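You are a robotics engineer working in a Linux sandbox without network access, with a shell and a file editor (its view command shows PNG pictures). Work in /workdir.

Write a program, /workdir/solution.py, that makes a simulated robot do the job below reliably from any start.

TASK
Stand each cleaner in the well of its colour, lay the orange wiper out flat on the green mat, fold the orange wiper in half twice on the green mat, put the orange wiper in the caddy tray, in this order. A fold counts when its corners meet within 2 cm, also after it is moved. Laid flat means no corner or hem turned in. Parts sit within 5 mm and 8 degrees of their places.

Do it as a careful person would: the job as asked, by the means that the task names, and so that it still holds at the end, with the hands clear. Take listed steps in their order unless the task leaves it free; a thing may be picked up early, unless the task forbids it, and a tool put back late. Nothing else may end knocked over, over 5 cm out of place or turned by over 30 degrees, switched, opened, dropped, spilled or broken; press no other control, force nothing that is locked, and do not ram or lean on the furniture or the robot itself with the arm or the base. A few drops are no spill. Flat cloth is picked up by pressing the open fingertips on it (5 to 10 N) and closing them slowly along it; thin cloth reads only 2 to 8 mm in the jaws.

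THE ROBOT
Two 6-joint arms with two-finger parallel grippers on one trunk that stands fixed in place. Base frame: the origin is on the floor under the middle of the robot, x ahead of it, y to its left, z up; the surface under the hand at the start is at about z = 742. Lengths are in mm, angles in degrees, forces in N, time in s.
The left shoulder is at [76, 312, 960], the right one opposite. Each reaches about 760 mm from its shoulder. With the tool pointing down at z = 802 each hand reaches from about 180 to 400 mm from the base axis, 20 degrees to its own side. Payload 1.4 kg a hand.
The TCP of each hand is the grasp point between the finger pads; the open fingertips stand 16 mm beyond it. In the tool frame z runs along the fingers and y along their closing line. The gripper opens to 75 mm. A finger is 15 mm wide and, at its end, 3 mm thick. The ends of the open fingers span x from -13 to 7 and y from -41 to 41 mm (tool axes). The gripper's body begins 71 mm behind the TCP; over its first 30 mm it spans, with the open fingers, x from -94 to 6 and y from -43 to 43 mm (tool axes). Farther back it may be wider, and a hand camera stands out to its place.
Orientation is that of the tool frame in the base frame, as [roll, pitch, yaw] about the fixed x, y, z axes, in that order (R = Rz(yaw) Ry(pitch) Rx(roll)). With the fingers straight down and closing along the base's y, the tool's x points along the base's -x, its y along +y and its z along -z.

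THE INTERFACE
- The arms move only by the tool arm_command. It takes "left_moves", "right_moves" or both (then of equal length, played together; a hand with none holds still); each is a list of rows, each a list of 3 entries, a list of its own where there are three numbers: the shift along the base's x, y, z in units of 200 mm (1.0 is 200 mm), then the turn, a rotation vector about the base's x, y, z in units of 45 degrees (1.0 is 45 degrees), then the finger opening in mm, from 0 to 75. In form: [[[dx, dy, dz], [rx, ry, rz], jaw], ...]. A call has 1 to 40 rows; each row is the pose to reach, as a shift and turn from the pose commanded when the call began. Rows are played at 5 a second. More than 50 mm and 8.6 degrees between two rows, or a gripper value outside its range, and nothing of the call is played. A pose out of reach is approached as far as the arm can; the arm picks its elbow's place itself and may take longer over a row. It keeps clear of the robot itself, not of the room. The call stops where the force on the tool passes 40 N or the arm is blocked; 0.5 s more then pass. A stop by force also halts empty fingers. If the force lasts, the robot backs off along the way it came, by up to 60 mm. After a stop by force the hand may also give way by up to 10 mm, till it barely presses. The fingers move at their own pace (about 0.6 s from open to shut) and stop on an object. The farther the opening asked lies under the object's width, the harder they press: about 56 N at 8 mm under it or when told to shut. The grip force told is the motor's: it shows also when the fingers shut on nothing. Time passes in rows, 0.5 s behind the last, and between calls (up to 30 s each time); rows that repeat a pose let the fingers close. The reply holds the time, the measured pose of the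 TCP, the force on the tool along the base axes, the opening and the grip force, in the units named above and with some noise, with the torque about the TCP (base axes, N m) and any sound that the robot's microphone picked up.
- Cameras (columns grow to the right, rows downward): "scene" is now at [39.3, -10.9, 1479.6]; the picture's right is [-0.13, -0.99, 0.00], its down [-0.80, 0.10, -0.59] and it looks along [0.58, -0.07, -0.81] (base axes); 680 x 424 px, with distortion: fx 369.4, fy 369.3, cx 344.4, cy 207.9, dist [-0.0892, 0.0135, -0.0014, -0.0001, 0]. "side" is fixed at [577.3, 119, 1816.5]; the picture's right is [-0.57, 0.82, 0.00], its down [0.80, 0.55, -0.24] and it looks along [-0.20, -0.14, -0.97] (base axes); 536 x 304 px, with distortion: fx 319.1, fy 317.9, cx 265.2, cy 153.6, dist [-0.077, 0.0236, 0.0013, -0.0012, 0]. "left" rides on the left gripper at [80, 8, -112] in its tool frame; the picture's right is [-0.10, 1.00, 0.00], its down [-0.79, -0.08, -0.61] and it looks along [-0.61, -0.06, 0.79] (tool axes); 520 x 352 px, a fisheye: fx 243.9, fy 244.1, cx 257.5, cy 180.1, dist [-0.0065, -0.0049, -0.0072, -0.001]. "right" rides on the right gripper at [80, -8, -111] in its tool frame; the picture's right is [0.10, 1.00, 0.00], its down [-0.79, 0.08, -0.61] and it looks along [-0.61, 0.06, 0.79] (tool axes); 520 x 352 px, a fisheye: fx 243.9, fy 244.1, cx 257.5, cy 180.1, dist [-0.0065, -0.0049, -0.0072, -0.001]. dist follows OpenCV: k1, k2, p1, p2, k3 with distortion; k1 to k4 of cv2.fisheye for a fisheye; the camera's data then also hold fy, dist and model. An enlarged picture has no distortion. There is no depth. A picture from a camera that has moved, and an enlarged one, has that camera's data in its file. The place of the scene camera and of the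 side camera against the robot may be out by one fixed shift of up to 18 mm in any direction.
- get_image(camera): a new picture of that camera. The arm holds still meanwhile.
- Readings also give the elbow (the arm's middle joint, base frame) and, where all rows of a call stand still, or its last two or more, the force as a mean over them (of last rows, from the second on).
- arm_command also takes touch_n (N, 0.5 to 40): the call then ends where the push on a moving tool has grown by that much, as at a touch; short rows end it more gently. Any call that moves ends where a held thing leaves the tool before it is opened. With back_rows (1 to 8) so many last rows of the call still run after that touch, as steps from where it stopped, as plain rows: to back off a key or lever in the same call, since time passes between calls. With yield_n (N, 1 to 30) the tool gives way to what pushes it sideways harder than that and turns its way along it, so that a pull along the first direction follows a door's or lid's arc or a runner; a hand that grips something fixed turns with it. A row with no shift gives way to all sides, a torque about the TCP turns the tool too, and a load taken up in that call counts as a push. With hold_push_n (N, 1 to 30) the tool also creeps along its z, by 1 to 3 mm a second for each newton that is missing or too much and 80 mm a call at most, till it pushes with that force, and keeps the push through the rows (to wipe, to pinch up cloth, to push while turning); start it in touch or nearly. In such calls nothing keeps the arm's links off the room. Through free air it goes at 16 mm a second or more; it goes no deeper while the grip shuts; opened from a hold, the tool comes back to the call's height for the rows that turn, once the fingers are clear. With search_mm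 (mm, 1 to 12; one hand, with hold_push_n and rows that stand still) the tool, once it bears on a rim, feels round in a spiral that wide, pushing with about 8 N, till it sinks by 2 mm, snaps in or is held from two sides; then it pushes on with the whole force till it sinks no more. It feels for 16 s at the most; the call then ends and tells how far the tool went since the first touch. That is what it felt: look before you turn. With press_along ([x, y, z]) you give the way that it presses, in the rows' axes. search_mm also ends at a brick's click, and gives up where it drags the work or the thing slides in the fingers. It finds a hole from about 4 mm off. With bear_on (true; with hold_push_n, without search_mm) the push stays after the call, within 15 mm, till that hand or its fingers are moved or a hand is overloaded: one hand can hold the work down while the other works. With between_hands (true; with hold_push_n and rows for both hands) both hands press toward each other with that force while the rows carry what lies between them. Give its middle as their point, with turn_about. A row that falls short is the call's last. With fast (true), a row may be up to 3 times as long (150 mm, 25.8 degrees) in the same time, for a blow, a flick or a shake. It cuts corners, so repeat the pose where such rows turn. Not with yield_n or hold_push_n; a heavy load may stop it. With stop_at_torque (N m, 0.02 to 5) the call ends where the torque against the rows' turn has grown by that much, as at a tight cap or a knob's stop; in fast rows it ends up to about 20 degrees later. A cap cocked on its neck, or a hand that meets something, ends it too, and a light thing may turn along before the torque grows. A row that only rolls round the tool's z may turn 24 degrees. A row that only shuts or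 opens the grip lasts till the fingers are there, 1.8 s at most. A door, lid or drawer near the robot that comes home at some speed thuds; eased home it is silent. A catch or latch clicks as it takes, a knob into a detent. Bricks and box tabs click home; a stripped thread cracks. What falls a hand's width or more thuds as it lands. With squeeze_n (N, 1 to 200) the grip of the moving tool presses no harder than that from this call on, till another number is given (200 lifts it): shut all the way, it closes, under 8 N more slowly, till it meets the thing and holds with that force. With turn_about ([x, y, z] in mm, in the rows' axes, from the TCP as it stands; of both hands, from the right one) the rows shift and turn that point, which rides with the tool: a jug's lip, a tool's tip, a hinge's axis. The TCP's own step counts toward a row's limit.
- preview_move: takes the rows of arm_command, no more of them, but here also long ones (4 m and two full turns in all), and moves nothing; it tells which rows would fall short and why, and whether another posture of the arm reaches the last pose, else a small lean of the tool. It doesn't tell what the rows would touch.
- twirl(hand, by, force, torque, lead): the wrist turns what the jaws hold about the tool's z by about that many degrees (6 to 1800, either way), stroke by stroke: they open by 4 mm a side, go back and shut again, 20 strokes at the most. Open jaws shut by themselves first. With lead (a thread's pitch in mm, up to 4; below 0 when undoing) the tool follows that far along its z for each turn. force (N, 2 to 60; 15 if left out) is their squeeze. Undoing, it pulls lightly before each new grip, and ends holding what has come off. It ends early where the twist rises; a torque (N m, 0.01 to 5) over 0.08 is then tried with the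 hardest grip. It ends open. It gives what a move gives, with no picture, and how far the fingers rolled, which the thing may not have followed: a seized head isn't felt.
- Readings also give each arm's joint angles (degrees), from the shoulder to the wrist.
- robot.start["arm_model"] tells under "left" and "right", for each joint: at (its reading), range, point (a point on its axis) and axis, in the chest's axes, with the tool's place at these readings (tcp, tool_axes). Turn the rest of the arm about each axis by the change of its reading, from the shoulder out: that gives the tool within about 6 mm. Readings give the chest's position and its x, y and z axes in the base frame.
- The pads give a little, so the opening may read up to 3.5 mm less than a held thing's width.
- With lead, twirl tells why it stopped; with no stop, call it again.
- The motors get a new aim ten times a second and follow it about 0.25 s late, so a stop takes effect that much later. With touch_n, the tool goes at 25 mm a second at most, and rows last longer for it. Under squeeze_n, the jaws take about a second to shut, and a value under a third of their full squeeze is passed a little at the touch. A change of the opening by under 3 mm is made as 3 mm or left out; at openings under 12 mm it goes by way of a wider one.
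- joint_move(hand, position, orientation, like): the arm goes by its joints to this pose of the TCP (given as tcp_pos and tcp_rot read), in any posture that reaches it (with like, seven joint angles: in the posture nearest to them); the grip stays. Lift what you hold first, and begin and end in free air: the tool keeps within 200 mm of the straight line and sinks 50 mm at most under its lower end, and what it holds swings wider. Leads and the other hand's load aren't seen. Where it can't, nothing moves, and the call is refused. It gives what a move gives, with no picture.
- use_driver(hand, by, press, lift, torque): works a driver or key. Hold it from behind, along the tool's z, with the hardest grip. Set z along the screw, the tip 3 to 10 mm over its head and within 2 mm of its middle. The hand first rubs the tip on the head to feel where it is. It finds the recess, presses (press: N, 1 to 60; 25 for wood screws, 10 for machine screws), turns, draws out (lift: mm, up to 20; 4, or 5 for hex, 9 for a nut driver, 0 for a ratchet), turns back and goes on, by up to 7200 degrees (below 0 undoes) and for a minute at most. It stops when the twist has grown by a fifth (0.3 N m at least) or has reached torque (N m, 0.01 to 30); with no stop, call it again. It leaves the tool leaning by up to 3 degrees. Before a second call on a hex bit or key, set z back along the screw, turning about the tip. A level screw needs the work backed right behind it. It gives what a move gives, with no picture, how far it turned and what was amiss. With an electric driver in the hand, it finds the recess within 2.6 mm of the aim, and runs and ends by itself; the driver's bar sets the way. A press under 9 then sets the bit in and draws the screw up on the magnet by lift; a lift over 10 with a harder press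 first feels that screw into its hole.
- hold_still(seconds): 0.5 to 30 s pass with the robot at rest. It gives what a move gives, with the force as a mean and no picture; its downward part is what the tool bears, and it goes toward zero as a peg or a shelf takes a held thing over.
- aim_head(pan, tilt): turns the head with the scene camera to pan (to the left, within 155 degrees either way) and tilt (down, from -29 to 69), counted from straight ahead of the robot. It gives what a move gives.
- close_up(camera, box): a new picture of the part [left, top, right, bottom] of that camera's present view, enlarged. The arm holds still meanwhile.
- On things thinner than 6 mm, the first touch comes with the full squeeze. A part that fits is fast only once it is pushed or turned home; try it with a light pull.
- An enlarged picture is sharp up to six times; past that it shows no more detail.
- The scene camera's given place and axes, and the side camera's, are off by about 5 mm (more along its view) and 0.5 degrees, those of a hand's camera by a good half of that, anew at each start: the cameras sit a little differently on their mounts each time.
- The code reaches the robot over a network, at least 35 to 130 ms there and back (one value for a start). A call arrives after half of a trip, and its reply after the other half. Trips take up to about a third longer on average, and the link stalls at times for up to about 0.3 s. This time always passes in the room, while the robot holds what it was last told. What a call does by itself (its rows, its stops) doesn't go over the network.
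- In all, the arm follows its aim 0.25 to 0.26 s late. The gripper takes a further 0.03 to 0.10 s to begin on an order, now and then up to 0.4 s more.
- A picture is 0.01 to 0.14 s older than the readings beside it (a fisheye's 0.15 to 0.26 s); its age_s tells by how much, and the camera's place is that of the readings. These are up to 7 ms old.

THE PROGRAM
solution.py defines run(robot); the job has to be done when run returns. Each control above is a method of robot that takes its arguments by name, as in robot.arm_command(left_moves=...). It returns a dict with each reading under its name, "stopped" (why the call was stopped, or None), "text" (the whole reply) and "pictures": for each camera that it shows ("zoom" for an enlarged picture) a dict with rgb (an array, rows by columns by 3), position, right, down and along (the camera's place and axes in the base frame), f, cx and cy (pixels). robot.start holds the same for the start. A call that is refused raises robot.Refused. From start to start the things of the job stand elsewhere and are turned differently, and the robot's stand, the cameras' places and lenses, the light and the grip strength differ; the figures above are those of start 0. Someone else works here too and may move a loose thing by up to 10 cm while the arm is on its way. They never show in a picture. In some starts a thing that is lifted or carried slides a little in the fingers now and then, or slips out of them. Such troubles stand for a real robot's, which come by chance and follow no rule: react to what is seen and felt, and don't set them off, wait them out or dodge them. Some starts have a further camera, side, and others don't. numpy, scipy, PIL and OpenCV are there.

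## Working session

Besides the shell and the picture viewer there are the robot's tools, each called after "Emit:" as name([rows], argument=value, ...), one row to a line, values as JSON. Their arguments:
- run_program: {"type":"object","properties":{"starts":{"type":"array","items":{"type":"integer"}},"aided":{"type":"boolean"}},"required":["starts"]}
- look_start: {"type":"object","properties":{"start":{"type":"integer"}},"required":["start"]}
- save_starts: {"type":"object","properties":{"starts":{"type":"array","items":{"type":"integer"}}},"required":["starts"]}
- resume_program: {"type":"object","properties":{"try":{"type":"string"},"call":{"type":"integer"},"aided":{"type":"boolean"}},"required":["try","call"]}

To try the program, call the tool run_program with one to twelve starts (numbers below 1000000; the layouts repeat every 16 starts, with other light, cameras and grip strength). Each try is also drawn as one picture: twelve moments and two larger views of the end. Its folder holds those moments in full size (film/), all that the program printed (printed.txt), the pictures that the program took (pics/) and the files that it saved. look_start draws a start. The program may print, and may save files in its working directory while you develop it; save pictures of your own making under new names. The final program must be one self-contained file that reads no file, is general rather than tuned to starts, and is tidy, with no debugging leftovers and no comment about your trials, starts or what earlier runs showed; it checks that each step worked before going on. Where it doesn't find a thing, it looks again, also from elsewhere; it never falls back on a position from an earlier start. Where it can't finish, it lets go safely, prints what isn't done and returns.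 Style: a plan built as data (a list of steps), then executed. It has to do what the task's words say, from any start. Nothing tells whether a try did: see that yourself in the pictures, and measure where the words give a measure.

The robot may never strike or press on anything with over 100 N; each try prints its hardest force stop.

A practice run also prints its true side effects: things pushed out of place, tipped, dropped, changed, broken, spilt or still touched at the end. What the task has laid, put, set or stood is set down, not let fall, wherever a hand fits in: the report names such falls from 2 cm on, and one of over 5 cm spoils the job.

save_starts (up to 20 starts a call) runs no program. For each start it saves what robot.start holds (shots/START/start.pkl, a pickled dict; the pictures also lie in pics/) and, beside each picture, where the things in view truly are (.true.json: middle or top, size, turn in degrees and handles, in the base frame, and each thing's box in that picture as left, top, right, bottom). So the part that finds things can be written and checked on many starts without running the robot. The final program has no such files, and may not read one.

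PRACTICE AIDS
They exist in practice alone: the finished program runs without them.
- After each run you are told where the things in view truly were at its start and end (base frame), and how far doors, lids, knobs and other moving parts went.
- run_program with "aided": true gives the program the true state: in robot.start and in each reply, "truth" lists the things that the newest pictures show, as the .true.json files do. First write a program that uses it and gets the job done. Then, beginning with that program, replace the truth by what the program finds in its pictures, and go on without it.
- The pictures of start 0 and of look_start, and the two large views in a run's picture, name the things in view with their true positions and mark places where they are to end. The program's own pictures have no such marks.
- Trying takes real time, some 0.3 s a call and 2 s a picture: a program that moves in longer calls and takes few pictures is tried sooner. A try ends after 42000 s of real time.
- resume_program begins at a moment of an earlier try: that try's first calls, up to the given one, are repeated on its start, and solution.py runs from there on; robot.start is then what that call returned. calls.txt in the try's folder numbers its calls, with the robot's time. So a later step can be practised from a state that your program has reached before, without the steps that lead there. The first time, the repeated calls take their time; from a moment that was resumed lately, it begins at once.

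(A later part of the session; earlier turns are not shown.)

```bash
cd /workdir; ls; wc -l src/*.py dev/*.py
```

```text
build.sh
dev
mont.py
pics
runs
shots
solution.py
src
start0
v
   248 src/10_geometry.py
   184 src/20_rig.py
    76 src/30_vision.py
   139 src/40_bench.py
   156 src/60_cloth.py
    18 dev/calfit.py
    50 dev/calfit2.py
    46 dev/calfit3.py
    21 dev/calfit4.py
    32 dev/common.py
    59 dev/devtools.py
     4 dev/ed.py
    74 dev/expA.py
    23 dev/expB.py
    44 dev/expC.py
    36 dev/expD.py
    31 dev/expE.py
    72 dev/expF.py
   101 dev/expG.py
    21 dev/fake.py
    19 dev/gm.py
    89 dev/lib0.py
    12 dev/pinches.py
    44 dev/poseerr.py
    29 dev/setup.py
   803 dev/sol.py
    29 dev/strip.py
  2460 total
```

```bash
cd /workdir; cat src/10_geometry.py src/20_rig.py
```

```text
"""Stand four cleaners in their wells, then spread, fold and stow a wiper.

Lengths are in mm and angles in degrees. Places are given in a frame that is
the robot's base frame as the scene camera sees it, levelled on the green mat.
"""
import itertools
from collections import namedtuple

import cv2
import numpy as np
from scipy import ndimage, optimize
from scipy.spatial.transform import Rotation

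HANDS = ("left", "right")
OTHER = {"left": "right", "right": "left"}
SIDE = {"left": 1.0, "right": -1.0}
UP = np.array([0.0, 0.0, 1.0])

MAT_Z, MAT_SIZE = 742.0, 376.0
TABLE_Z = 740.0
WIPER_SIZE = 292.0
FINGERTIP = np.array([0.0, 0.0, 14.0])

Pose = namedtuple("Pose", "pos rot")


class Trouble(Exception):
    """A step did not work out."""


# ---------------------------------------------------------------- geometry

def vec(*parts):
    return np.hstack(parts).astype(float)


def length(v):
    return np.linalg.norm(v, axis=-1)


def unit(v):
    return v / np.maximum(length(v), 1e-9)[..., None]


def heading(v):
    return np.degrees(np.arctan2(v[..., 1], v[..., 0]))


def toward(angle):
    angle = np.radians(angle)
    return np.stack([np.cos(angle), np.sin(angle)], axis=-1)


def leftward(v):
    return np.stack([-v[..., 1], v[..., 0]], axis=-1)


def wrap(angle, period=360.0):
    return (angle + period / 2) % period - period / 2


def at_height(xy, z):
    xy = np.asarray(xy, float)[..., :2]
    return np.concatenate([xy, np.broadcast_to(z, xy.shape[:-1])[..., None]], axis=-1)


def turn(rotvec):
    shape = np.shape(rotvec)[:-1] + (3, 3)
    return Rotation.from_rotvec(np.reshape(rotvec, (-1, 3)), degrees=True).as_matrix().reshape(shape)


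def turn_between(start, end):
    return Rotation.from_matrix(end @ start.T).as_rotvec(degrees=True)


def tool(azimuth, lean):
    """Tool axes with a level closing line and the fingers leaning toward azimuth."""
    angles = np.stack(np.broadcast_arrays(azimuth, np.negative(lean)), axis=-1)
    return Rotation.from_euler("ZY", angles, degrees=True).as_matrix() * [-1.0, 1.0, -1.0]


def tip_pose(point, rot):
    """The pose that puts the fingertips at a point."""
    return Pose(point - rot @ FINGERTIP, rot)


def tip_of(pose):
    return pose.pos + pose.rot @ FINGERTIP


def stacked(poses):
    return Pose(*map(np.array, zip(*poses)))


def shifted(pose, shift):
    return Pose(pose.pos + shift, pose.rot)


def between(start, end, share):
    return Pose(start.pos + share * (end.pos - start.pos),
                turn(share * turn_between(start.rot, end.rot)) @ start.rot)


# --------------------------------------------------------- arm and gripper

class Arm:
    """The joints of one arm, and how far the hand truly lies from its readings."""

    LIMITS = np.array([[-110.0, -60, 26, -88, -70, -118], [110, 118, 170, 88, 70, 118]])
    SAG = vec(0, 0.065, 0.1, 0.25, 0.7, 0)  # degrees for each N m that a joint bears
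    # The errors are: six joint zeros, shift and tilt of the base, turn and shift of the camera.
    USUAL_ERRORS = vec(0, -0.6, 0.3, np.zeros(6), 0.1, -0.7, np.zeros(6))
    ERROR_SPREAD = vec(0.5, 0.5, 0.5, 1.3, 1.5, 3, 5, 5, 5, 0.2, 0.3, 0.3, 0.3, 0.3, 2.8, 2.8, 2.8)

    def __init__(self, hand):
        self.base = vec(60, 300 * SIDE[hand], 960)
        self.errors = self.USUAL_ERRORS

    def bearing(self, point):
        return heading(point[..., :2] - self.base[:2])

    def angles(self, pose):
        """Joint angles, from the base to the wrist, for one pose or an array of them."""
        upper_arm, forearm = 264.0, np.hypot(245.0, 60.0)
        wrist = pose.pos - pose.rot @ vec(44.0, 0.0, 166.3) - self.base
        swing = heading(wrist)
        hand = turn(-np.multiply.outer(swing, UP)) @ pose.rot * [-1, 1, -1]
        pitch = np.arctan2(hand[..., 0, 2], hand[..., 2, 2])
        out = length(wrist[..., :2]) - 20.0 + 74.0 * np.sin(pitch)
        rise = wrist[..., 2] + 74.0 * np.cos(pitch)
        bend = np.arccos(np.clip((out ** 2 + rise ** 2 - upper_arm ** 2 - forearm ** 2)
                                 / (2 * upper_arm * forearm), -1, 1))
        shoulder = np.arctan2(out, rise) - np.arctan2(forearm * np.sin(bend), upper_arm + forearm * np.cos(bend))
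        elbow = bend + np.arctan2(60.0, 245.0)
        return np.degrees(np.stack([np.radians(swing), shoulder, elbow, pitch + np.pi - shoulder - elbow,
                                    -np.arcsin(np.clip(hand[..., 1, 2], -1, 1)),
                                    np.arctan2(hand[..., 1, 0], hand[..., 1, 1])], axis=-1))

    def links(self, angles):
        """Axis and place of each joint, and the pose of the tool."""
        axes, places, place, rot = [], [], self.base, np.eye(3)
        chain = ((2, (20, 0, 0)), (1, (0, 0, 264)), (1, (-60, 0, 245)),
                 (1, (0, 0, -74)), (0, (0, 0, 0)), (2, (-44, 0, -166.3)))
        for angle, (axis, link) in zip(angles - [0, 0, 0, 180, 0, 0], chain):
            axes.append(rot[:, axis])
            places.append(place)
            rot = rot @ turn(angle * np.eye(3)[axis])
            place = place + rot @ link
        return np.array(axes), np.array(places), Pose(place, rot * [-1, 1, -1])

    def slack(self, angles):
        """How far the joints stand from their readings."""
        axes, places, pose = self.links(angles)
        centres = np.vstack([(places[1:4] + places[2:5]) / 2,
                             places[4] + [[0, 0, 30], [15, 0, 90]] @ pose.rot.T])
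        moments = np.cross(centres - places[:, None], -0.00981 * UP) * vec(1.2, 1.0, 0.4, 0.4, 0.7)[:, None]
        return self.errors[:6] + self.SAG * np.triu(np.einsum("jmk,jk->jm", moments, axes), -1).sum(axis=1)

    def true(self, read):
        angles, tilt = self.angles(read), turn(vec(self.errors[9:11], 0))
        pose = self.links(angles + self.slack(angles))[2]
        return Pose(self.base + self.errors[6:9] + tilt @ (pose.pos - self.base), tilt @ pose.rot)

    def true_angles(self, pose):
        tilt = turn(vec(self.errors[9:11], 0))
        return self.angles(Pose(self.base + (pose.pos - self.base - self.errors[6:9]) @ tilt, tilt.T @ pose.rot))

    def told(self, pose):
        """What the arm has to read for the hand to be truly at this pose."""
        angles = self.true_angles(pose)
        return self.links(angles - self.slack(angles))[2]

    def room(self, pose):
        """Degrees left to the nearest joint limit; below 0 if out of reach."""
        angles = self.true_angles(pose) - self.errors[:6]
        return np.minimum(angles - self.LIMITS[0], self.LIMITS[1] - angles).min(axis=-1)

    def camera(self, read, mount):
        """The true pose of a camera that is said to sit at mount in the tool frame."""
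        pose = self.true(read)
        return Pose(pose.pos + pose.rot @ (mount.pos + self.errors[14:]),
                    pose.rot @ turn(self.errors[11:14]) @ mount.rot)

    def swing_to(self, start, end, count=8):
        """Poses on the way that turns all joints evenly."""
        first, last = self.angles(start), self.angles(end)
        return [self.links(first + (last - first) * k / count)[2] for k in range(1, count)] + [end]


def gripper_points(opening):
    """Points on the surface of the hand, in the tool frame."""
    points = []
    for z, back, thick in ((15, -8, 3), (5, -13, 4), (-5, -21, 7), (-16, -30, 10), (-28, -41, 15),
                           (-39, -55, 22), (-48, -72, 29), (-55, -95, 31), (-70, -95, 31)):
        for x in np.linspace(back, 7, 2 + int(-back / 14)):
            points += [(x, side * (opening / 2 + out), z)
                       for side in (-1, 1) for out in np.linspace(0, thick, 2 + thick // 16)]
    points += itertools.product(np.linspace(-94, 6, 8), np.linspace(-46, 46, 7), (-64, -88))
    for z in (-105, -125, -145, -170, -200, -240):
        points += [(*(vec(-44, 0) + 32 * toward(angle)), z) for angle in range(0, 360, 30)]
    points += itertools.product((-120, -95), (-30, 0, 30), (-138, -170, -200))
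    points += [(x, 0, -118) for x in range(0, 70, 14)]
    points += itertools.product((66, 84, 102), (-22, 0, 22), (-102, -120, -138))
    return np.array(points, float)


class Post(namedtuple("Post", "centre radius top")):
    """An upright cylinder that stands on the table."""

    def distance(self, points):
        return outside(length(points[..., :2] - self.centre) - self.radius, points[..., 2] - self.top)


class Block(namedtuple("Block", "centre yaw half bottom top")):
    """An upright box."""

    def distance(self, points):
        axis, offset = toward(self.yaw), points[..., :2] - self.centre
        flat = outside(abs(offset @ axis) - self.half[0], abs(offset @ leftward(axis)) - self.half[1])
        return outside(flat, np.maximum(points[..., 2] - self.top, self.bottom - points[..., 2]))


class Wall(namedtuple("Wall", "point normal")):
    """An upright plane; the free side is the one that the normal points to."""

    def distance(self, points):
        return (points[..., :2] - self.point) @ self.normal


def walls_between(tips):
    """For each hand, a wall half way to the other hand's fingertips, if that hand is at work too."""
    return {hand: [Wall((tip + tips[OTHER[hand]])[:2] / 2, unit((tip - tips[OTHER[hand]])[:2]))]
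            if len(tips) > 1 else [] for hand, tip in tips.items()}


def outside(a, b):
    return np.hypot(np.maximum(a, 0), np.maximum(b, 0)) + np.minimum(np.maximum(a, b), 0)


def clearance(pose, points, obstacles):
    """The least distance from points of the tool to the obstacles, for one pose or an array of them."""
    cloud = points @ np.swapaxes(pose.rot, -1, -2) + pose.pos[..., None, :]
    return np.min([thing.distance(cloud).min(axis=-1) for thing in obstacles], axis=0)


ROBOT_BODY = {"shelf": Block(vec(0, 0), 0.0, (170.0, 410.0), 805.0, 865.0),
              "left shoulder": Post(vec(60, 300), 76.0, 1030.0), "right shoulder": Post(vec(60, -300), 76.0, 1030.0)}
TABLE = Block(vec(0, 0), 0.0, (2000.0, 2000.0), 0.0, MAT_Z)


# ------------------------------------------------------- cameras and motion

class Picture:
    """A picture together with the place and lens of its camera."""

    def __init__(self, data):
        self.rgb = data["rgb"]
        self.pos = np.array(data["position"], float)
        axes = np.array([data["right"], data["down"], data["along"]], float).T
        self.rot = Rotation.from_matrix(axes).as_matrix()
        self.lens = np.array([[data["f"], 0, data["cx"]], [0, data.get("fy", data["f"]), data["cy"]], [0, 0, 1.0]])
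        self.dist = np.array(data["dist"], float) if "dist" in data else np.zeros(5)
        self.fisheye = data.get("model") == "fisheye"
        self.size = vec(self.rgb.shape[1], self.rgb.shape[0])

    def pixels(self, points):
        x, y, z = np.moveaxis((np.asarray(points, float) - self.pos) @ self.rot, -1, 0)
        if self.fisheye:
            off = np.maximum(np.hypot(x, y), 1e-9)
            angle = np.minimum(np.arctan2(off, z), 1.3)
            scale = angle * np.polyval(vec(self.dist[::-1], 1), angle ** 2) / off
            x, y = x * scale, y * scale
        else:
            k1, k2, p1, p2, k3 = self.dist
            x, y = x / np.maximum(z, 1e-3), y / np.maximum(z, 1e-3)
            r2 = x * x + y * y
            scale = np.polyval([k3, k2, k1, 1], np.minimum(r2, 2.5))
            x, y = (x * scale + 2 * p1 * x * y + p2 * (r2 + 2 * x * x),
                    y * scale + 2 * p2 * x * y + p1 * (r2 + 2 * y * y))
        return np.stack([x, y], axis=-1) * self.lens.diagonal()[:2] + self.lens[:2, 2]

    def rays(self, pixels):
        pixels = np.asarray(pixels, float)
        flat = pixels.reshape(-1, 1, 2)
        if self.fisheye:
            plane = cv2.fisheye.undistortPoints(flat, self.lens, self.dist)
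        else:
            plane = cv2.undistortPointsIter(flat, self.lens, self.dist, None, None, (3, 20, 1e-6))
        return unit(at_height(plane.reshape(pixels.shape), 1.0)) @ self.rot.T

    def places(self, pixels, z):
        """Where the rays through these pixels come down to height z."""
        return strike(self.pos, self.rays(pixels), z)

    def inside(self, pixels, margin=0):
        return np.all((pixels >= margin) & (pixels <= self.size - 1 - margin), axis=-1)


def strike(origin, rays, z):
    return origin[:2] + rays[..., :2] * ((z - origin[2]) / np.minimum(rays[..., 2], -1e-3))[..., None]


def sample(image, pixels):
    """Interpolated values of an image at any array of pixel places."""
    if image.ndim == 3:
        return np.stack([sample(image[..., k], pixels) for k in range(image.shape[2])], axis=-1)
    return ndimage.map_coordinates(image, [pixels[..., 1], pixels[..., 0]], np.float32, order=1, mode="nearest")


class Rig:
    """The robot, with the corrections found for its arms and its scene camera."""

    def __init__(self, robot):
        self.robot = robot
        self.state = dict(robot.start)
        self.arms = {hand: Arm(hand) for hand in HANDS}
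        self.jaw = {hand: min(75.0, self.width(hand)) for hand in HANDS}
        self.scene_error = Pose(np.zeros(3), np.eye(3))
        self.lenses = dict(robot.start["pictures"])
        self.mounts = {hand: self.mount(hand, Picture(self.lenses[hand])) for hand in HANDS}

    def call(self, control, **arguments):
        try:
            reply = getattr(self.robot, control)(**arguments)
        except self.robot.Refused as refusal:
            raise Trouble(f"{control} was refused: {refusal}") from None
        self.state.update(reply)
        return reply

    def reading(self, hand):
        return Pose(vec(self.state[hand + "_tcp_pos"]),
                    Rotation.from_euler("xyz", self.state[hand + "_tcp_rot"], degrees=True).as_matrix())

    def pose(self, hand):
        return self.arms[hand].true(self.reading(hand))

    def tip(self, hand):
        return tip_of(self.pose(hand))

    def width(self, hand):
        return self.state[hand + "_width"]

    def mount(self, hand, picture):
        read = self.reading(hand)
        return Pose((picture.pos - read.pos) @ read.rot, read.rot.T @ picture.rot)

    def placed(self, camera, data):
        picture = Picture(data)
        if camera == "scene":
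            picture.pos, picture.rot = picture.pos + self.scene_error.pos, self.scene_error.rot @ picture.rot
        else:
            picture.pos, picture.rot = self.arms[camera].camera(self.reading(camera), self.mount(camera, picture))
        return picture

    def look(self, camera):
        self.lenses[camera] = self.call("get_image", camera=camera)["pictures"][camera]
        return self.placed(camera, self.lenses[camera])

    def view(self, camera):
        """The geometry of a camera's whole view as it is now, without a new picture."""
        picture = self.placed(camera, self.lenses[camera])
        if camera != "scene":
            picture.pos, picture.rot = self.arms[camera].camera(self.reading(camera), self.mounts[camera])
        return picture

    def look_at(self, camera, points):
        """An enlarged picture that takes in these points."""
        view = self.view(camera)
        pixels = np.clip(view.pixels(points).reshape(-1, 2), 0, view.size)
        middle = (pixels.min(axis=0) + pixels.max(axis=0)) / 2
        half = np.minimum(np.maximum(np.ptp(pixels, axis=0) / 2 + 2, view.size / 12), view.size / 2)
        middle = np.clip(middle, half, view.size - half)
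        box = [int(edge) for edge in vec(middle - half, middle + half)]
        return self.placed(camera, self.call("close_up", camera=camera, box=box)["pictures"]["zoom"])

    def wait(self, seconds):
        self.call("hold_still", seconds=seconds)

    def play(self, tracks, jaws=None, **options):
        """Play one reading a row for each hand in tracks; tell why the motion stopped, if it did."""
        count = len(next(iter(tracks.values())))
        openings = {hand: np.broadcast_to((jaws or {}).get(hand, self.jaw[hand]), count) for hand in tracks}
        origins, done = {hand: self.reading(hand) for hand in tracks}, 0
        while done < count:
            rows = {hand: np.array([[(pose.pos - origins[hand].pos) / 200, turn_between(origins[hand].rot, pose.rot) / 45]
                                    for pose in track[done:done + 40]]) for hand, track in tracks.items()}
            # A call holds 40 rows at most, and its turn is kept well under half a circle.
            take = min(np.argmax(np.append(length(part[:, 1]) > 2.2, True)) for part in rows.values())
            stopped = self.call("arm_command", **options, **{
                hand + "_moves": [row.tolist() + [float(jaw)] for row, jaw in zip(part[:take], openings[hand][done:])]
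                for hand, part in rows.items()})["stopped"]
            done += take
            origins = {hand: track[done - 1] for hand, track in tracks.items()}
            self.jaw.update({hand: float(openings[hand][done - 1]) for hand in tracks})
            if stopped:
                return stopped
            for hand, goal in origins.items():
                if "hold_push_n" not in options and length(self.reading(hand).pos - goal.pos) > 38:
                    return f"the {hand} hand fell short"
        return None

    def try_move(self, routes, step=44.0, jaws=None, **options):
        """Lead the hands through their waypoints together, at up to step mm a row; tell why they stopped early."""
        routes = {hand: [self.reading(hand)] + [self.arms[hand].told(pose) for pose in
                                                (route if isinstance(route, list) else [route])]
                  for hand, route in routes.items()}
        legs = np.max([[max(length(b.pos - a.pos) / step, length(turn_between(a.rot, b.rot)) / 7.4, 1e-3)
                        for a, b in zip(route, route[1:])] for route in routes.values()], axis=0)
        ends = np.cumsum(vec(0, legs))
        pace = np.ones(int(np.ceil(ends[-1])) + (1 if ends[-1] > 2 else 0))
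        pace[[0, -1]] = 0.5 if ends[-1] > 2 else 1.0
        marks = np.interp(np.cumsum(pace) / pace.sum() * ends[-1], ends, np.arange(len(ends)))
        leg = np.minimum(marks.astype(int), len(legs) - 1)
        tracks = {hand: [between(route[k], route[k + 1], mark - k) for k, mark in zip(leg, marks)]
                  for hand, route in routes.items()}
        return self.play(tracks, jaws, **options)

    def move(self, routes, step=44.0, jaws=None, **options):
        stopped = self.try_move(routes, step, jaws, **options)
        if stopped:
            raise Trouble(f"a move ended early: {stopped}")

    def settle(self, poses, within=1.5):
        """Correct the hands till they rest at these poses."""
        for _ in range(4):
            if max(length(tip_of(pose) - self.tip(hand)) for hand, pose in poses.items()) < within:
                return
            self.move(poses, step=15)

    def stand(self, jaws, **options):
        """Play rows that stand still; jaws holds each hand's openings, one a row."""
        return self.play({hand: [self.reading(hand)] * len(row) for hand, row in jaws.items()}, jaws, **options)
```

```bash
cd /workdir; cat src/30_vision.py src/40_bench.py src/60_cloth.py
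```

```text
# ------------------------------------------------------------------- seeing

# Hue from, hue to and least saturation.
COLOURS = {"mat": (80, 185, 0.12), "orange": (15, 36, 0.5), "red": (-15, 15, 0.6), "blue": (195, 235, 0.45),
           "green": (105, 160, 0.48), "yellow": (35.5, 58, 0.52)}


def hsv(rgb):
    shape = rgb.shape
    return cv2.cvtColor(np.float32(rgb).reshape(-1, 1, 3) / 255, cv2.COLOR_RGB2HSV).reshape(shape)


def coloured(rgb, colour):
    low, high, saturation = COLOURS[colour]
    hue, sat, value = np.moveaxis(hsv(rgb), -1, 0)
    return (abs(wrap(hue - (low + high) / 2)) < (high - low) / 2) & (sat > saturation) & (value > 0.14)


def mask_of(picture, colour):
    smooth = cv2.GaussianBlur(np.float32(picture.rgb), (0, 0), 0.8)
    return ndimage.binary_opening(coloured(smooth, colour))


def largest(mask):
    labels, count = ndimage.label(mask)
    return labels == 1 + np.argmax(np.bincount(labels.ravel(), minlength=count + 2)[1:])


def outline(mask):
    contours = cv2.findContours(np.uint8(mask), cv2.RETR_EXTERNAL, cv2.CHAIN_APPROX_NONE)[0]
    return max(contours, key=len)[:, 0].astype(float) if contours else np.zeros((0, 2))


def mat_border(picture):
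    """Pixels on the line between the mat and the bare table."""
    border = outline(largest(mask_of(picture, "mat")))
    if len(border) < 100:
        return border[:0]
    normal = leftward(unit(np.roll(border, -3, axis=0) - np.roll(border, 3, axis=0)))
    across = border[:, None] + normal[:, None] * np.arange(-4, 4.1, 0.25)[:, None]
    rgb = sample(picture.rgb, across)
    grey = rgb.mean(axis=-1)
    dark, light = grey[:, :4].mean(axis=1), grey[:, -4:].mean(axis=1)
    good = (light > dark + 35) & (rgb[:, -1, 2] > 0.72 * light) & picture.inside(border, 5)
    share = np.clip((grey - dark[:, None]) / np.maximum(light - dark, 1)[:, None], 0, 1)
    return (border + normal * (4.125 - 0.25 * share.sum(axis=1))[:, None])[good]


def mat_misfit(origin, rays, centre, yaw):
    """By what angle, in mrad, each ray misses the border of the mat."""
    place = strike(origin, rays, MAT_Z)
    offset, axis = place - centre, toward(yaw)
    miss = np.maximum(abs(offset @ axis), abs(offset @ leftward(axis))) - MAT_SIZE / 2
    return 1000 * miss / length(at_height(place, MAT_Z) - origin)


def robust_fit(misses, start, scales, prior=lambda x: (), weight=1.0):
    """Least squares in which misses beyond each of the scales in turn count less and less."""
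    def residuals(x, scale):
        miss = misses(x)
        return vec(weight * scale * np.sign(miss) * np.sqrt(np.log1p((miss / scale) ** 2)), prior(x))

    for scale in scales:
        start = optimize.least_squares(residuals, start, args=(scale,), x_scale="jac", max_nfev=40).x
    return start


def finger_end(brightness, near):
    """The pixel place of the topmost point of the dark finger that ends near this pixel."""
    grid = near + np.stack(np.meshgrid(np.arange(-22, 22.1, 0.25), np.arange(-20, 32.1, 0.25)), axis=-1)
    patch = sample(brightness, grid)
    dark = np.percentile(patch, 6)
    finger = largest(patch < dark + 0.35 * (np.percentile(patch, 55) - dark))
    return grid[finger][:12].mean(axis=0)


# ---------------------------------------------------------------- the bench

class Bench:
    """What is known about the things on the table, and safe ways among them."""

    TILTS = [at_height(tilt * toward(way), 0) for tilt in (0, 5, 10, 15, 21, 28, 35, 42, 50, 58, 66, 75, 85)
             for way in np.arange(0, 360, 20 if tilt else 360)]
    SWIVELS = np.outer((-70, -50, -35, -20, -10, 0, 10, 20, 35, 50, 70), UP)
    BENDS = (turn(TILTS)[:, None] @ turn(SWIVELS)).reshape(-1, 3, 3)
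    BEND_COST = np.hypot(length(TILTS)[:, None], 1.3 * length(SWIVELS)).ravel()

    def __init__(self, rig):
        self.rig = rig
        self.mat, self.mat_yaw = None, 0.0
        self.things = dict(ROBOT_BODY)

    def on_mat(self, ahead, left):
        axis = toward(self.mat_yaw)
        return self.mat + np.multiply.outer(ahead, axis) + np.multiply.outer(left, leftward(axis))

    def obstacles(self, but=()):
        return [thing for name, thing in self.things.items() if name not in but]

    def cheapest(self, poses, cost, opening, walls=(), gap=12.0):
        """Of an array of poses, the one of least cost that leaves a gap to everything, or None."""
        body = gripper_points(opening)
        order = np.argsort(cost)[:np.isfinite(cost).sum()]
        for part in np.split(order, np.arange(8, len(order), 64)):
            some = Pose(poses.pos[part], poses.rot[part])
            clear = np.minimum(clearance(some, body, [*self.obstacles(), *walls]),
                               clearance(some, body[body[:, 2] < -35], [TABLE]))
            if np.any(clear > gap):
                return Pose(*(field[np.argmax(clear > gap)] for field in some))
        return None

    def aloft(self, hand, tip, rot, room=9.0, walls=(), opening=20, after=None):
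        """A pose with the fingertips at a point, turned from rot, and from the pose before, as little as can be."""
        poses = tip_pose(tip, self.BENDS @ rot)
        cost = self.BEND_COST + 15 * np.maximum(room - self.rig.arms[hand].room(poses), 0)
        if after is not None:
            cost = cost + 0.7 * length(turn_between(after.rot, poses.rot))
        cost[cost > cost.min() + 120] = np.inf
        pose = (self.cheapest(poses, cost, opening, walls) or self.cheapest(poses, cost, opening, walls, gap=4)
                or self.cheapest(poses, cost, opening, gap=4))
        if pose is None:
            raise Trouble(f"the {hand} hand has no room at {np.round(tip)}")
        return pose

    def route(self, hand, goal, load=(), but=()):
        """Waypoints that lead up, across and down to the goal, clear of everything."""
        arm, now = self.rig.arms[hand], self.rig.pose(hand)
        body = np.vstack([gripper_points(60), *load])
        best = None
        for height in (830, 880, 930, 980, 1030):
            ends = [self.aloft(hand, at_height(tip_of(pose), height), pose.rot, 4) if tip_of(pose)[2] < height
                    else pose for pose in (now, goal)]
            across = arm.swing_to(*ends, count=12)
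            free = min(clearance(stacked(across[:-1]), body, self.obstacles(but)).min(),
                       clearance(stacked(across[:-1]), body, [TABLE]).min() - 45)
            if best is None or free > best[0] + 2:
                best = free, [ends[0]] + across + [goal]
            if free > 25:
                break
        return best[1]

    def travel(self, goals, jaws=None):
        self.rig.move({hand: self.route(hand, goal) for hand, goal in goals.items()}, jaws=jaws)

    def park(self, *hands):
        """Raise the hands and draw them aside, out of the scene camera's way."""
        self.travel({hand: Pose(vec(300, 490 * SIDE[hand], 960), tool(0, 0)) for hand in hands})

    def find_mat(self):
        """Turn the head to the mat, find its place and level the scene camera on it."""
        rig = self.rig
        picture = Picture(rig.lenses["scene"])
        for pan in (None, 0, -35, 35):
            if pan is not None:
                rig.call("aim_head", pan=pan, tilt=58)
                picture = rig.look("scene")
            border = mat_border(picture)
            if len(border) > 100:
                break
        else:
            raise Trouble("the green mat is not to be seen")
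        rough = np.median(picture.places(border, MAT_Z), axis=0)
        rig.call("aim_head", pan=float(heading(rough + [100, 100])), tilt=58)
        picture = rig.look("scene")
        rays = picture.rays(mat_border(picture))
        centre, _, yaw = cv2.minAreaRect(np.float32(strike(picture.pos, rays, MAT_Z)))

        def misses(x):
            return mat_misfit(picture.pos + UP * x[3], rays @ turn(vec(x[4:], 0)).T, x[:2], x[2])

        x = robust_fit(misses, vec(centre, wrap(yaw, 90), 0, 0, 0), (20, 1.5), lambda x: vec(x[3] / 30, x[4:] * 3))
        if np.median(abs(misses(x))) > 1.5:
            raise Trouble("the green mat does not have the outline it should")
        self.mat, self.mat_yaw = x[:2], x[2]
        rig.scene_error = Pose(UP * x[3], turn(vec(x[4:], 0)))

    def true_arm(self, hand):
        """Find how far a hand lies from its readings, by its camera's views of the mat and of its own fingers."""
        rig, arm, views, brightness = self.rig, self.rig.arms[hand], [], 0
        for swerve, lean, height in ((55, 25, 930), (35, -5, 990), (5, 32, 935), (-10, 0, 930),
                                     (-35, 25, 990), (-60, 0, 950)):
            azimuth = arm.bearing(self.mat) + swerve * SIDE[hand]
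            back = min((height - 640) * np.tan(np.radians(lean + 24)) - 90, 160)
            spot = self.mat - back * toward(azimuth)
            spot[0] = np.clip(spot[0], 270 + lean, 450)
            self.travel({hand: self.aloft(hand, at_height(spot, height), tool(azimuth, lean))}, {hand: 75})
            picture = Picture(rig.call("get_image", camera=hand)["pictures"][hand])
            brightness = np.maximum(brightness, picture.rgb.max(axis=-1))
            border = mat_border(picture)[::3]
            if len(border) > 40:
                views.append((rig.reading(hand), rig.mount(hand, picture), picture.rays(border) @ picture.rot))
        if len(views) < 3:
            raise Trouble(f"the {hand} hand's camera does not show the mat")
        picture.pos, picture.rot = mount = rig.mount(hand, picture)
        ends = np.array([vec(5, side * (rig.width(hand) / 2 + 2.5), 16) for side in (-1, 1)])
        seen = np.array([finger_end(brightness, near) for near in picture.pixels(ends)])
        KEEP('calib_' + hand, dict(views=views, brightness=brightness, picture=picture.__dict__, ends=ends, seen=seen, mat=self.mat, yaw=self.mat_yaw))

        def misses(x):
            arm.errors = Arm.USUAL_ERRORS + x * Arm.ERROR_SPREAD
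            cameras = [(arm.camera(read, mount), rays) for read, mount, rays in views]
            return vec(*[mat_misfit(eye.pos, rays @ eye.rot.T, self.mat, self.mat_yaw) for eye, rays in cameras])

        def prior(x):
            errors = x * Arm.ERROR_SPREAD
            picture.pos, picture.rot = mount.pos + errors[14:], turn(errors[11:14]) @ mount.rot
            return vec(x, (picture.pixels(ends) - seen).ravel() / 0.7)

        x = robust_fit(misses, np.zeros(len(Arm.ERROR_SPREAD)), (60, 15, 4), prior, weight=1 / 12)
        LOG(hand, len(views), 'errors', x, np.median(abs(misses(x))))
        if np.median(abs(misses(x))) > 4:
            raise Trouble(f"the {hand} hand's pictures do not agree with its readings")
        self.park(hand)


# ---------------------------------------------------------------- the wiper

# A pinch: its spot, the wished heading of the closing line and its tolerance, and the opening. With sweep 0 the
# fingers meet at the spot; with 1 the finger that the heading points to stays there and the other comes to it.
Hold = namedtuple("Hold", "spot across play opening sweep", defaults=(56, 0))
Stance = namedtuple("Stance", "pose opening shift")


class Outline:
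    """The wiper's outline on the table, anticlockwise, a point every 2 mm."""

    def __init__(self, points):
        points = ndimage.gaussian_filter1d(points, 1.0, axis=0, mode="wrap")
        if cv2.contourArea(np.float32(points), True) < 0:
            points = points[::-1]
        closed = np.vstack([points, points[:1]])
        walked = np.cumsum(vec(0, length(np.diff(closed, axis=0))))
        steps = np.arange(0, walked[-1], 2.0)
        self.points = np.stack([np.interp(steps, walked, closed[:, k]) for k in (0, 1)], axis=-1)
        self.share = cv2.contourArea(np.float32(self.points)) / WIPER_SIZE ** 2
        self.middle = self.points.mean(axis=0)
        self.bend = self.turning(15)

    def __getitem__(self, k):
        return self.points[k % len(self.points)]

    def turning(self, span):
        """By how many degrees the outline turns at each of its points."""
        k = np.arange(len(self.points))
        return wrap(heading(self[k + span] - self[k]) - heading(self[k] - self[k - span]))

    def inward(self, k):
        return unit(leftward(unit(self[k + 18] - self[k]) - unit(self[k - 18] - self[k])))

    def vertex(self, k):
        """Where the two hems that end near point k meet, and the ways in which they leave it."""
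        (a, onward), (b, backward) = [self.line(k + way * np.arange(6, 28)) for way in (1, -1)]
        meet = a + onward * ((b - a) @ leftward(backward)) / (onward @ leftward(backward) or 1e-9)
        return (meet if length(meet - self[k]) < 8 else self[k]), onward, backward

    def line(self, indices):
        points = self[indices]
        way = np.linalg.svd(points - points.mean(axis=0))[2][0]
        return points.mean(axis=0), way * np.sign(way @ (points[-1] - points[0]))

    def corners(self):
        """The places where the outline comes to a point, each with how far it is from a clean right angle."""
        peaks = (self.bend == ndimage.maximum_filter1d(self.bend, 25, mode="wrap")) & (self.bend > 45)
        flaw = 0.6 * abs(self.bend - 90) + 0.7 * np.maximum(65 - self.turning(5), 0)
        return [(k, flaw[k]) for k in np.flatnonzero(peaks)]

    def straight_from(self, k, way):
        """The far end of the nearly straight stretch that runs from point k one way, and its worth."""
        best = (-np.inf, k)
        for count in range(40, 175):
            end = (k + way * count) % len(self.points)
            chord = self[end] - self[k]
            bulge = abs((self[k + way * np.arange(count)] - self[k]) @ leftward(unit(chord))).max()
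            if length(chord) > WIPER_SIZE + 12 or bulge > 36:
                break
            best = max(best, (length(chord) - 4 * bulge + 0.6 * min(self.bend[end], 90), end))
        return best[::-1]


class Wiper:
    """Handling of the orange wiper."""

    def __init__(self, bench):
        self.bench, self.rig = bench, bench.rig
        self.last_held = []

    def outline(self, tag="outline"):
        area = at_height(self.bench.on_mat(vec(-215, -215, 260, 260), vec(-380, 260, -380, 260)), MAT_Z)
        picture = self.rig.look_at("scene", area)
        points = picture.places(outline(largest(mask_of(picture, "orange"))), MAT_Z + 3)
        if len(points) < 40:
            raise Trouble("the wiper is not to be seen")
        shape = Outline(points)
        SEEN(self, picture, tag, shape.points)
        return shape

    def stance(self, hand, hold, walls=()):
        """The way, nearest to the one wished for, to set both fingertips on the table; or None."""
        azimuths, leans = (grid.ravel() for grid in np.meshgrid(np.arange(-180, 180, 5.0), np.arange(-40, 61, 5.0)))
        off = wrap(azimuths + 90 - hold.across, 180)
        centres = hold.spot - hold.sweep * hold.opening / 2 * toward(hold.across + off)
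        poses = tip_pose(at_height(centres, MAT_Z + 2), tool(azimuths, leans))
        room = self.rig.arms[hand].room(poses)
        cost = (abs(off) * 10 / hold.play + 1.5 * np.maximum(abs(off) - hold.play, 0) + 0.5 * abs(leans)
                + 0.1 * abs(azimuths + 45 * SIDE[hand]) + 3 * np.maximum(12 - room, 0))
        pose = self.bench.cheapest(poses, np.where(room > 4, cost, np.inf), hold.opening, walls)
        return pose and Stance(pose, hold.opening, at_height(hold.spot - tip_of(pose)[:2], 0))

    def stances(self, holds):
        walls = walls_between({hand: hold.spot for hand, hold in holds.items()})
        found = {hand: self.stance(hand, hold, walls[hand]) for hand, hold in holds.items()}
        return found if all(found.values()) else None

    def pinch(self, stances):
        """Press the open fingertips on the cloth, shut them and lift a little; tell which hands have cloth."""
        rig = self.rig
        self.bench.travel({hand: shifted(stance.pose, 26 * UP) for hand, stance in stances.items()},
                          {hand: stance.opening for hand, stance in stances.items()})
        rig.settle({hand: shifted(stance.pose, 13 * UP) for hand, stance in stances.items()}, within=2.5)
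        rig.stand({hand: [stance.opening] * 8 for hand, stance in stances.items()}, hold_push_n=6, press_along=[0, 0, -1])
        for hand in stances: HAND(hand, f'down {tip_of(stances[hand].pose)}')
        self.floor = {hand: rig.tip(hand)[2] for hand in stances}
        for _ in range(3):
            jaws = {hand: rig.width(hand) * vec(np.linspace(1, 0, 8), 0, 0) for hand in stances}
            tracks = {hand: [shifted(rig.reading(hand), stance.shift * (jaws[hand][0] - jaw) / stance.opening)
                             for jaw in jaws[hand]] for hand, stance in stances.items()}
            if not rig.play(tracks, jaws, hold_push_n=6, press_along=[0, 0, -1]):
                break
        for hand in stances: HAND(hand, 'shut')
        rig.try_move({hand: shifted(rig.pose(hand), 30 * UP) for hand in stances}, step=15)
        for hand in stances: HAND(hand, 'up')
        return self.holding(stances)

    def holding(self, hands=HANDS):
        return [hand for hand in hands if self.rig.jaw[hand] == 0 and self.rig.width(hand) > 1.0]

    def carry(self, paths, azimuths=None, step=36):
        """Lead the fingertips along their paths, turning the hands to these azimuths on the first leg."""
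        rig = self.rig
        first = {hand: heading(-leftward(rig.pose(hand).rot[:2, 1])) for hand in paths}
        last = {**first, **(azimuths or {})}
        points = {hand: np.vstack([rig.tip(hand), *path]) for hand, path in paths.items()}
        routes = {hand: [] for hand in paths}
        for leg in range(len(next(iter(paths.values())))):
            count = int(max(length(way[leg + 1] - way[leg]) for way in points.values()) / 70) + 1
            for share in np.arange(1, count + 1) / count:
                tips = {hand: way[leg] + share * (way[leg + 1] - way[leg]) for hand, way in points.items()}
                for hand, walls in walls_between(tips).items():
                    azimuth = last[hand] if leg else first[hand] + share * (last[hand] - first[hand])
                    routes[hand].append(self.bench.aloft(hand, tips[hand], tool(azimuth, 0), walls=walls, opening=4,
                                                         after=(routes[hand] or [rig.pose(hand)])[-1]))
        rig.move(routes, step)

    def let_go(self, hands, opening=40):
        self.last_held = [self.rig.tip(hand)[:2] for hand in hands]
        self.rig.stand(dict.fromkeys(hands, [opening / 2, opening]))
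        self.bench.park(*hands)

    def stretch(self):
        """Draw the hands apart till the cloth between them is taut; tell how far apart they are then."""
        rig = self.rig
        for rows in (8, 20, 20):
            before = rig.tip("right")
            rig.stand({"right": [0] * rows}, hold_push_n=3, press_along=unit(at_height(before - rig.tip("left"), 0)).tolist())
            gap = length(rig.tip("right") - rig.tip("left"))
            LOG('stretch', length(rig.tip("right") - before), 'gap', gap)
            if length(rig.tip("right") - before) < 2.2 * rows or gap > 380 or len(self.holding()) < 2:
                break
        return gap
```

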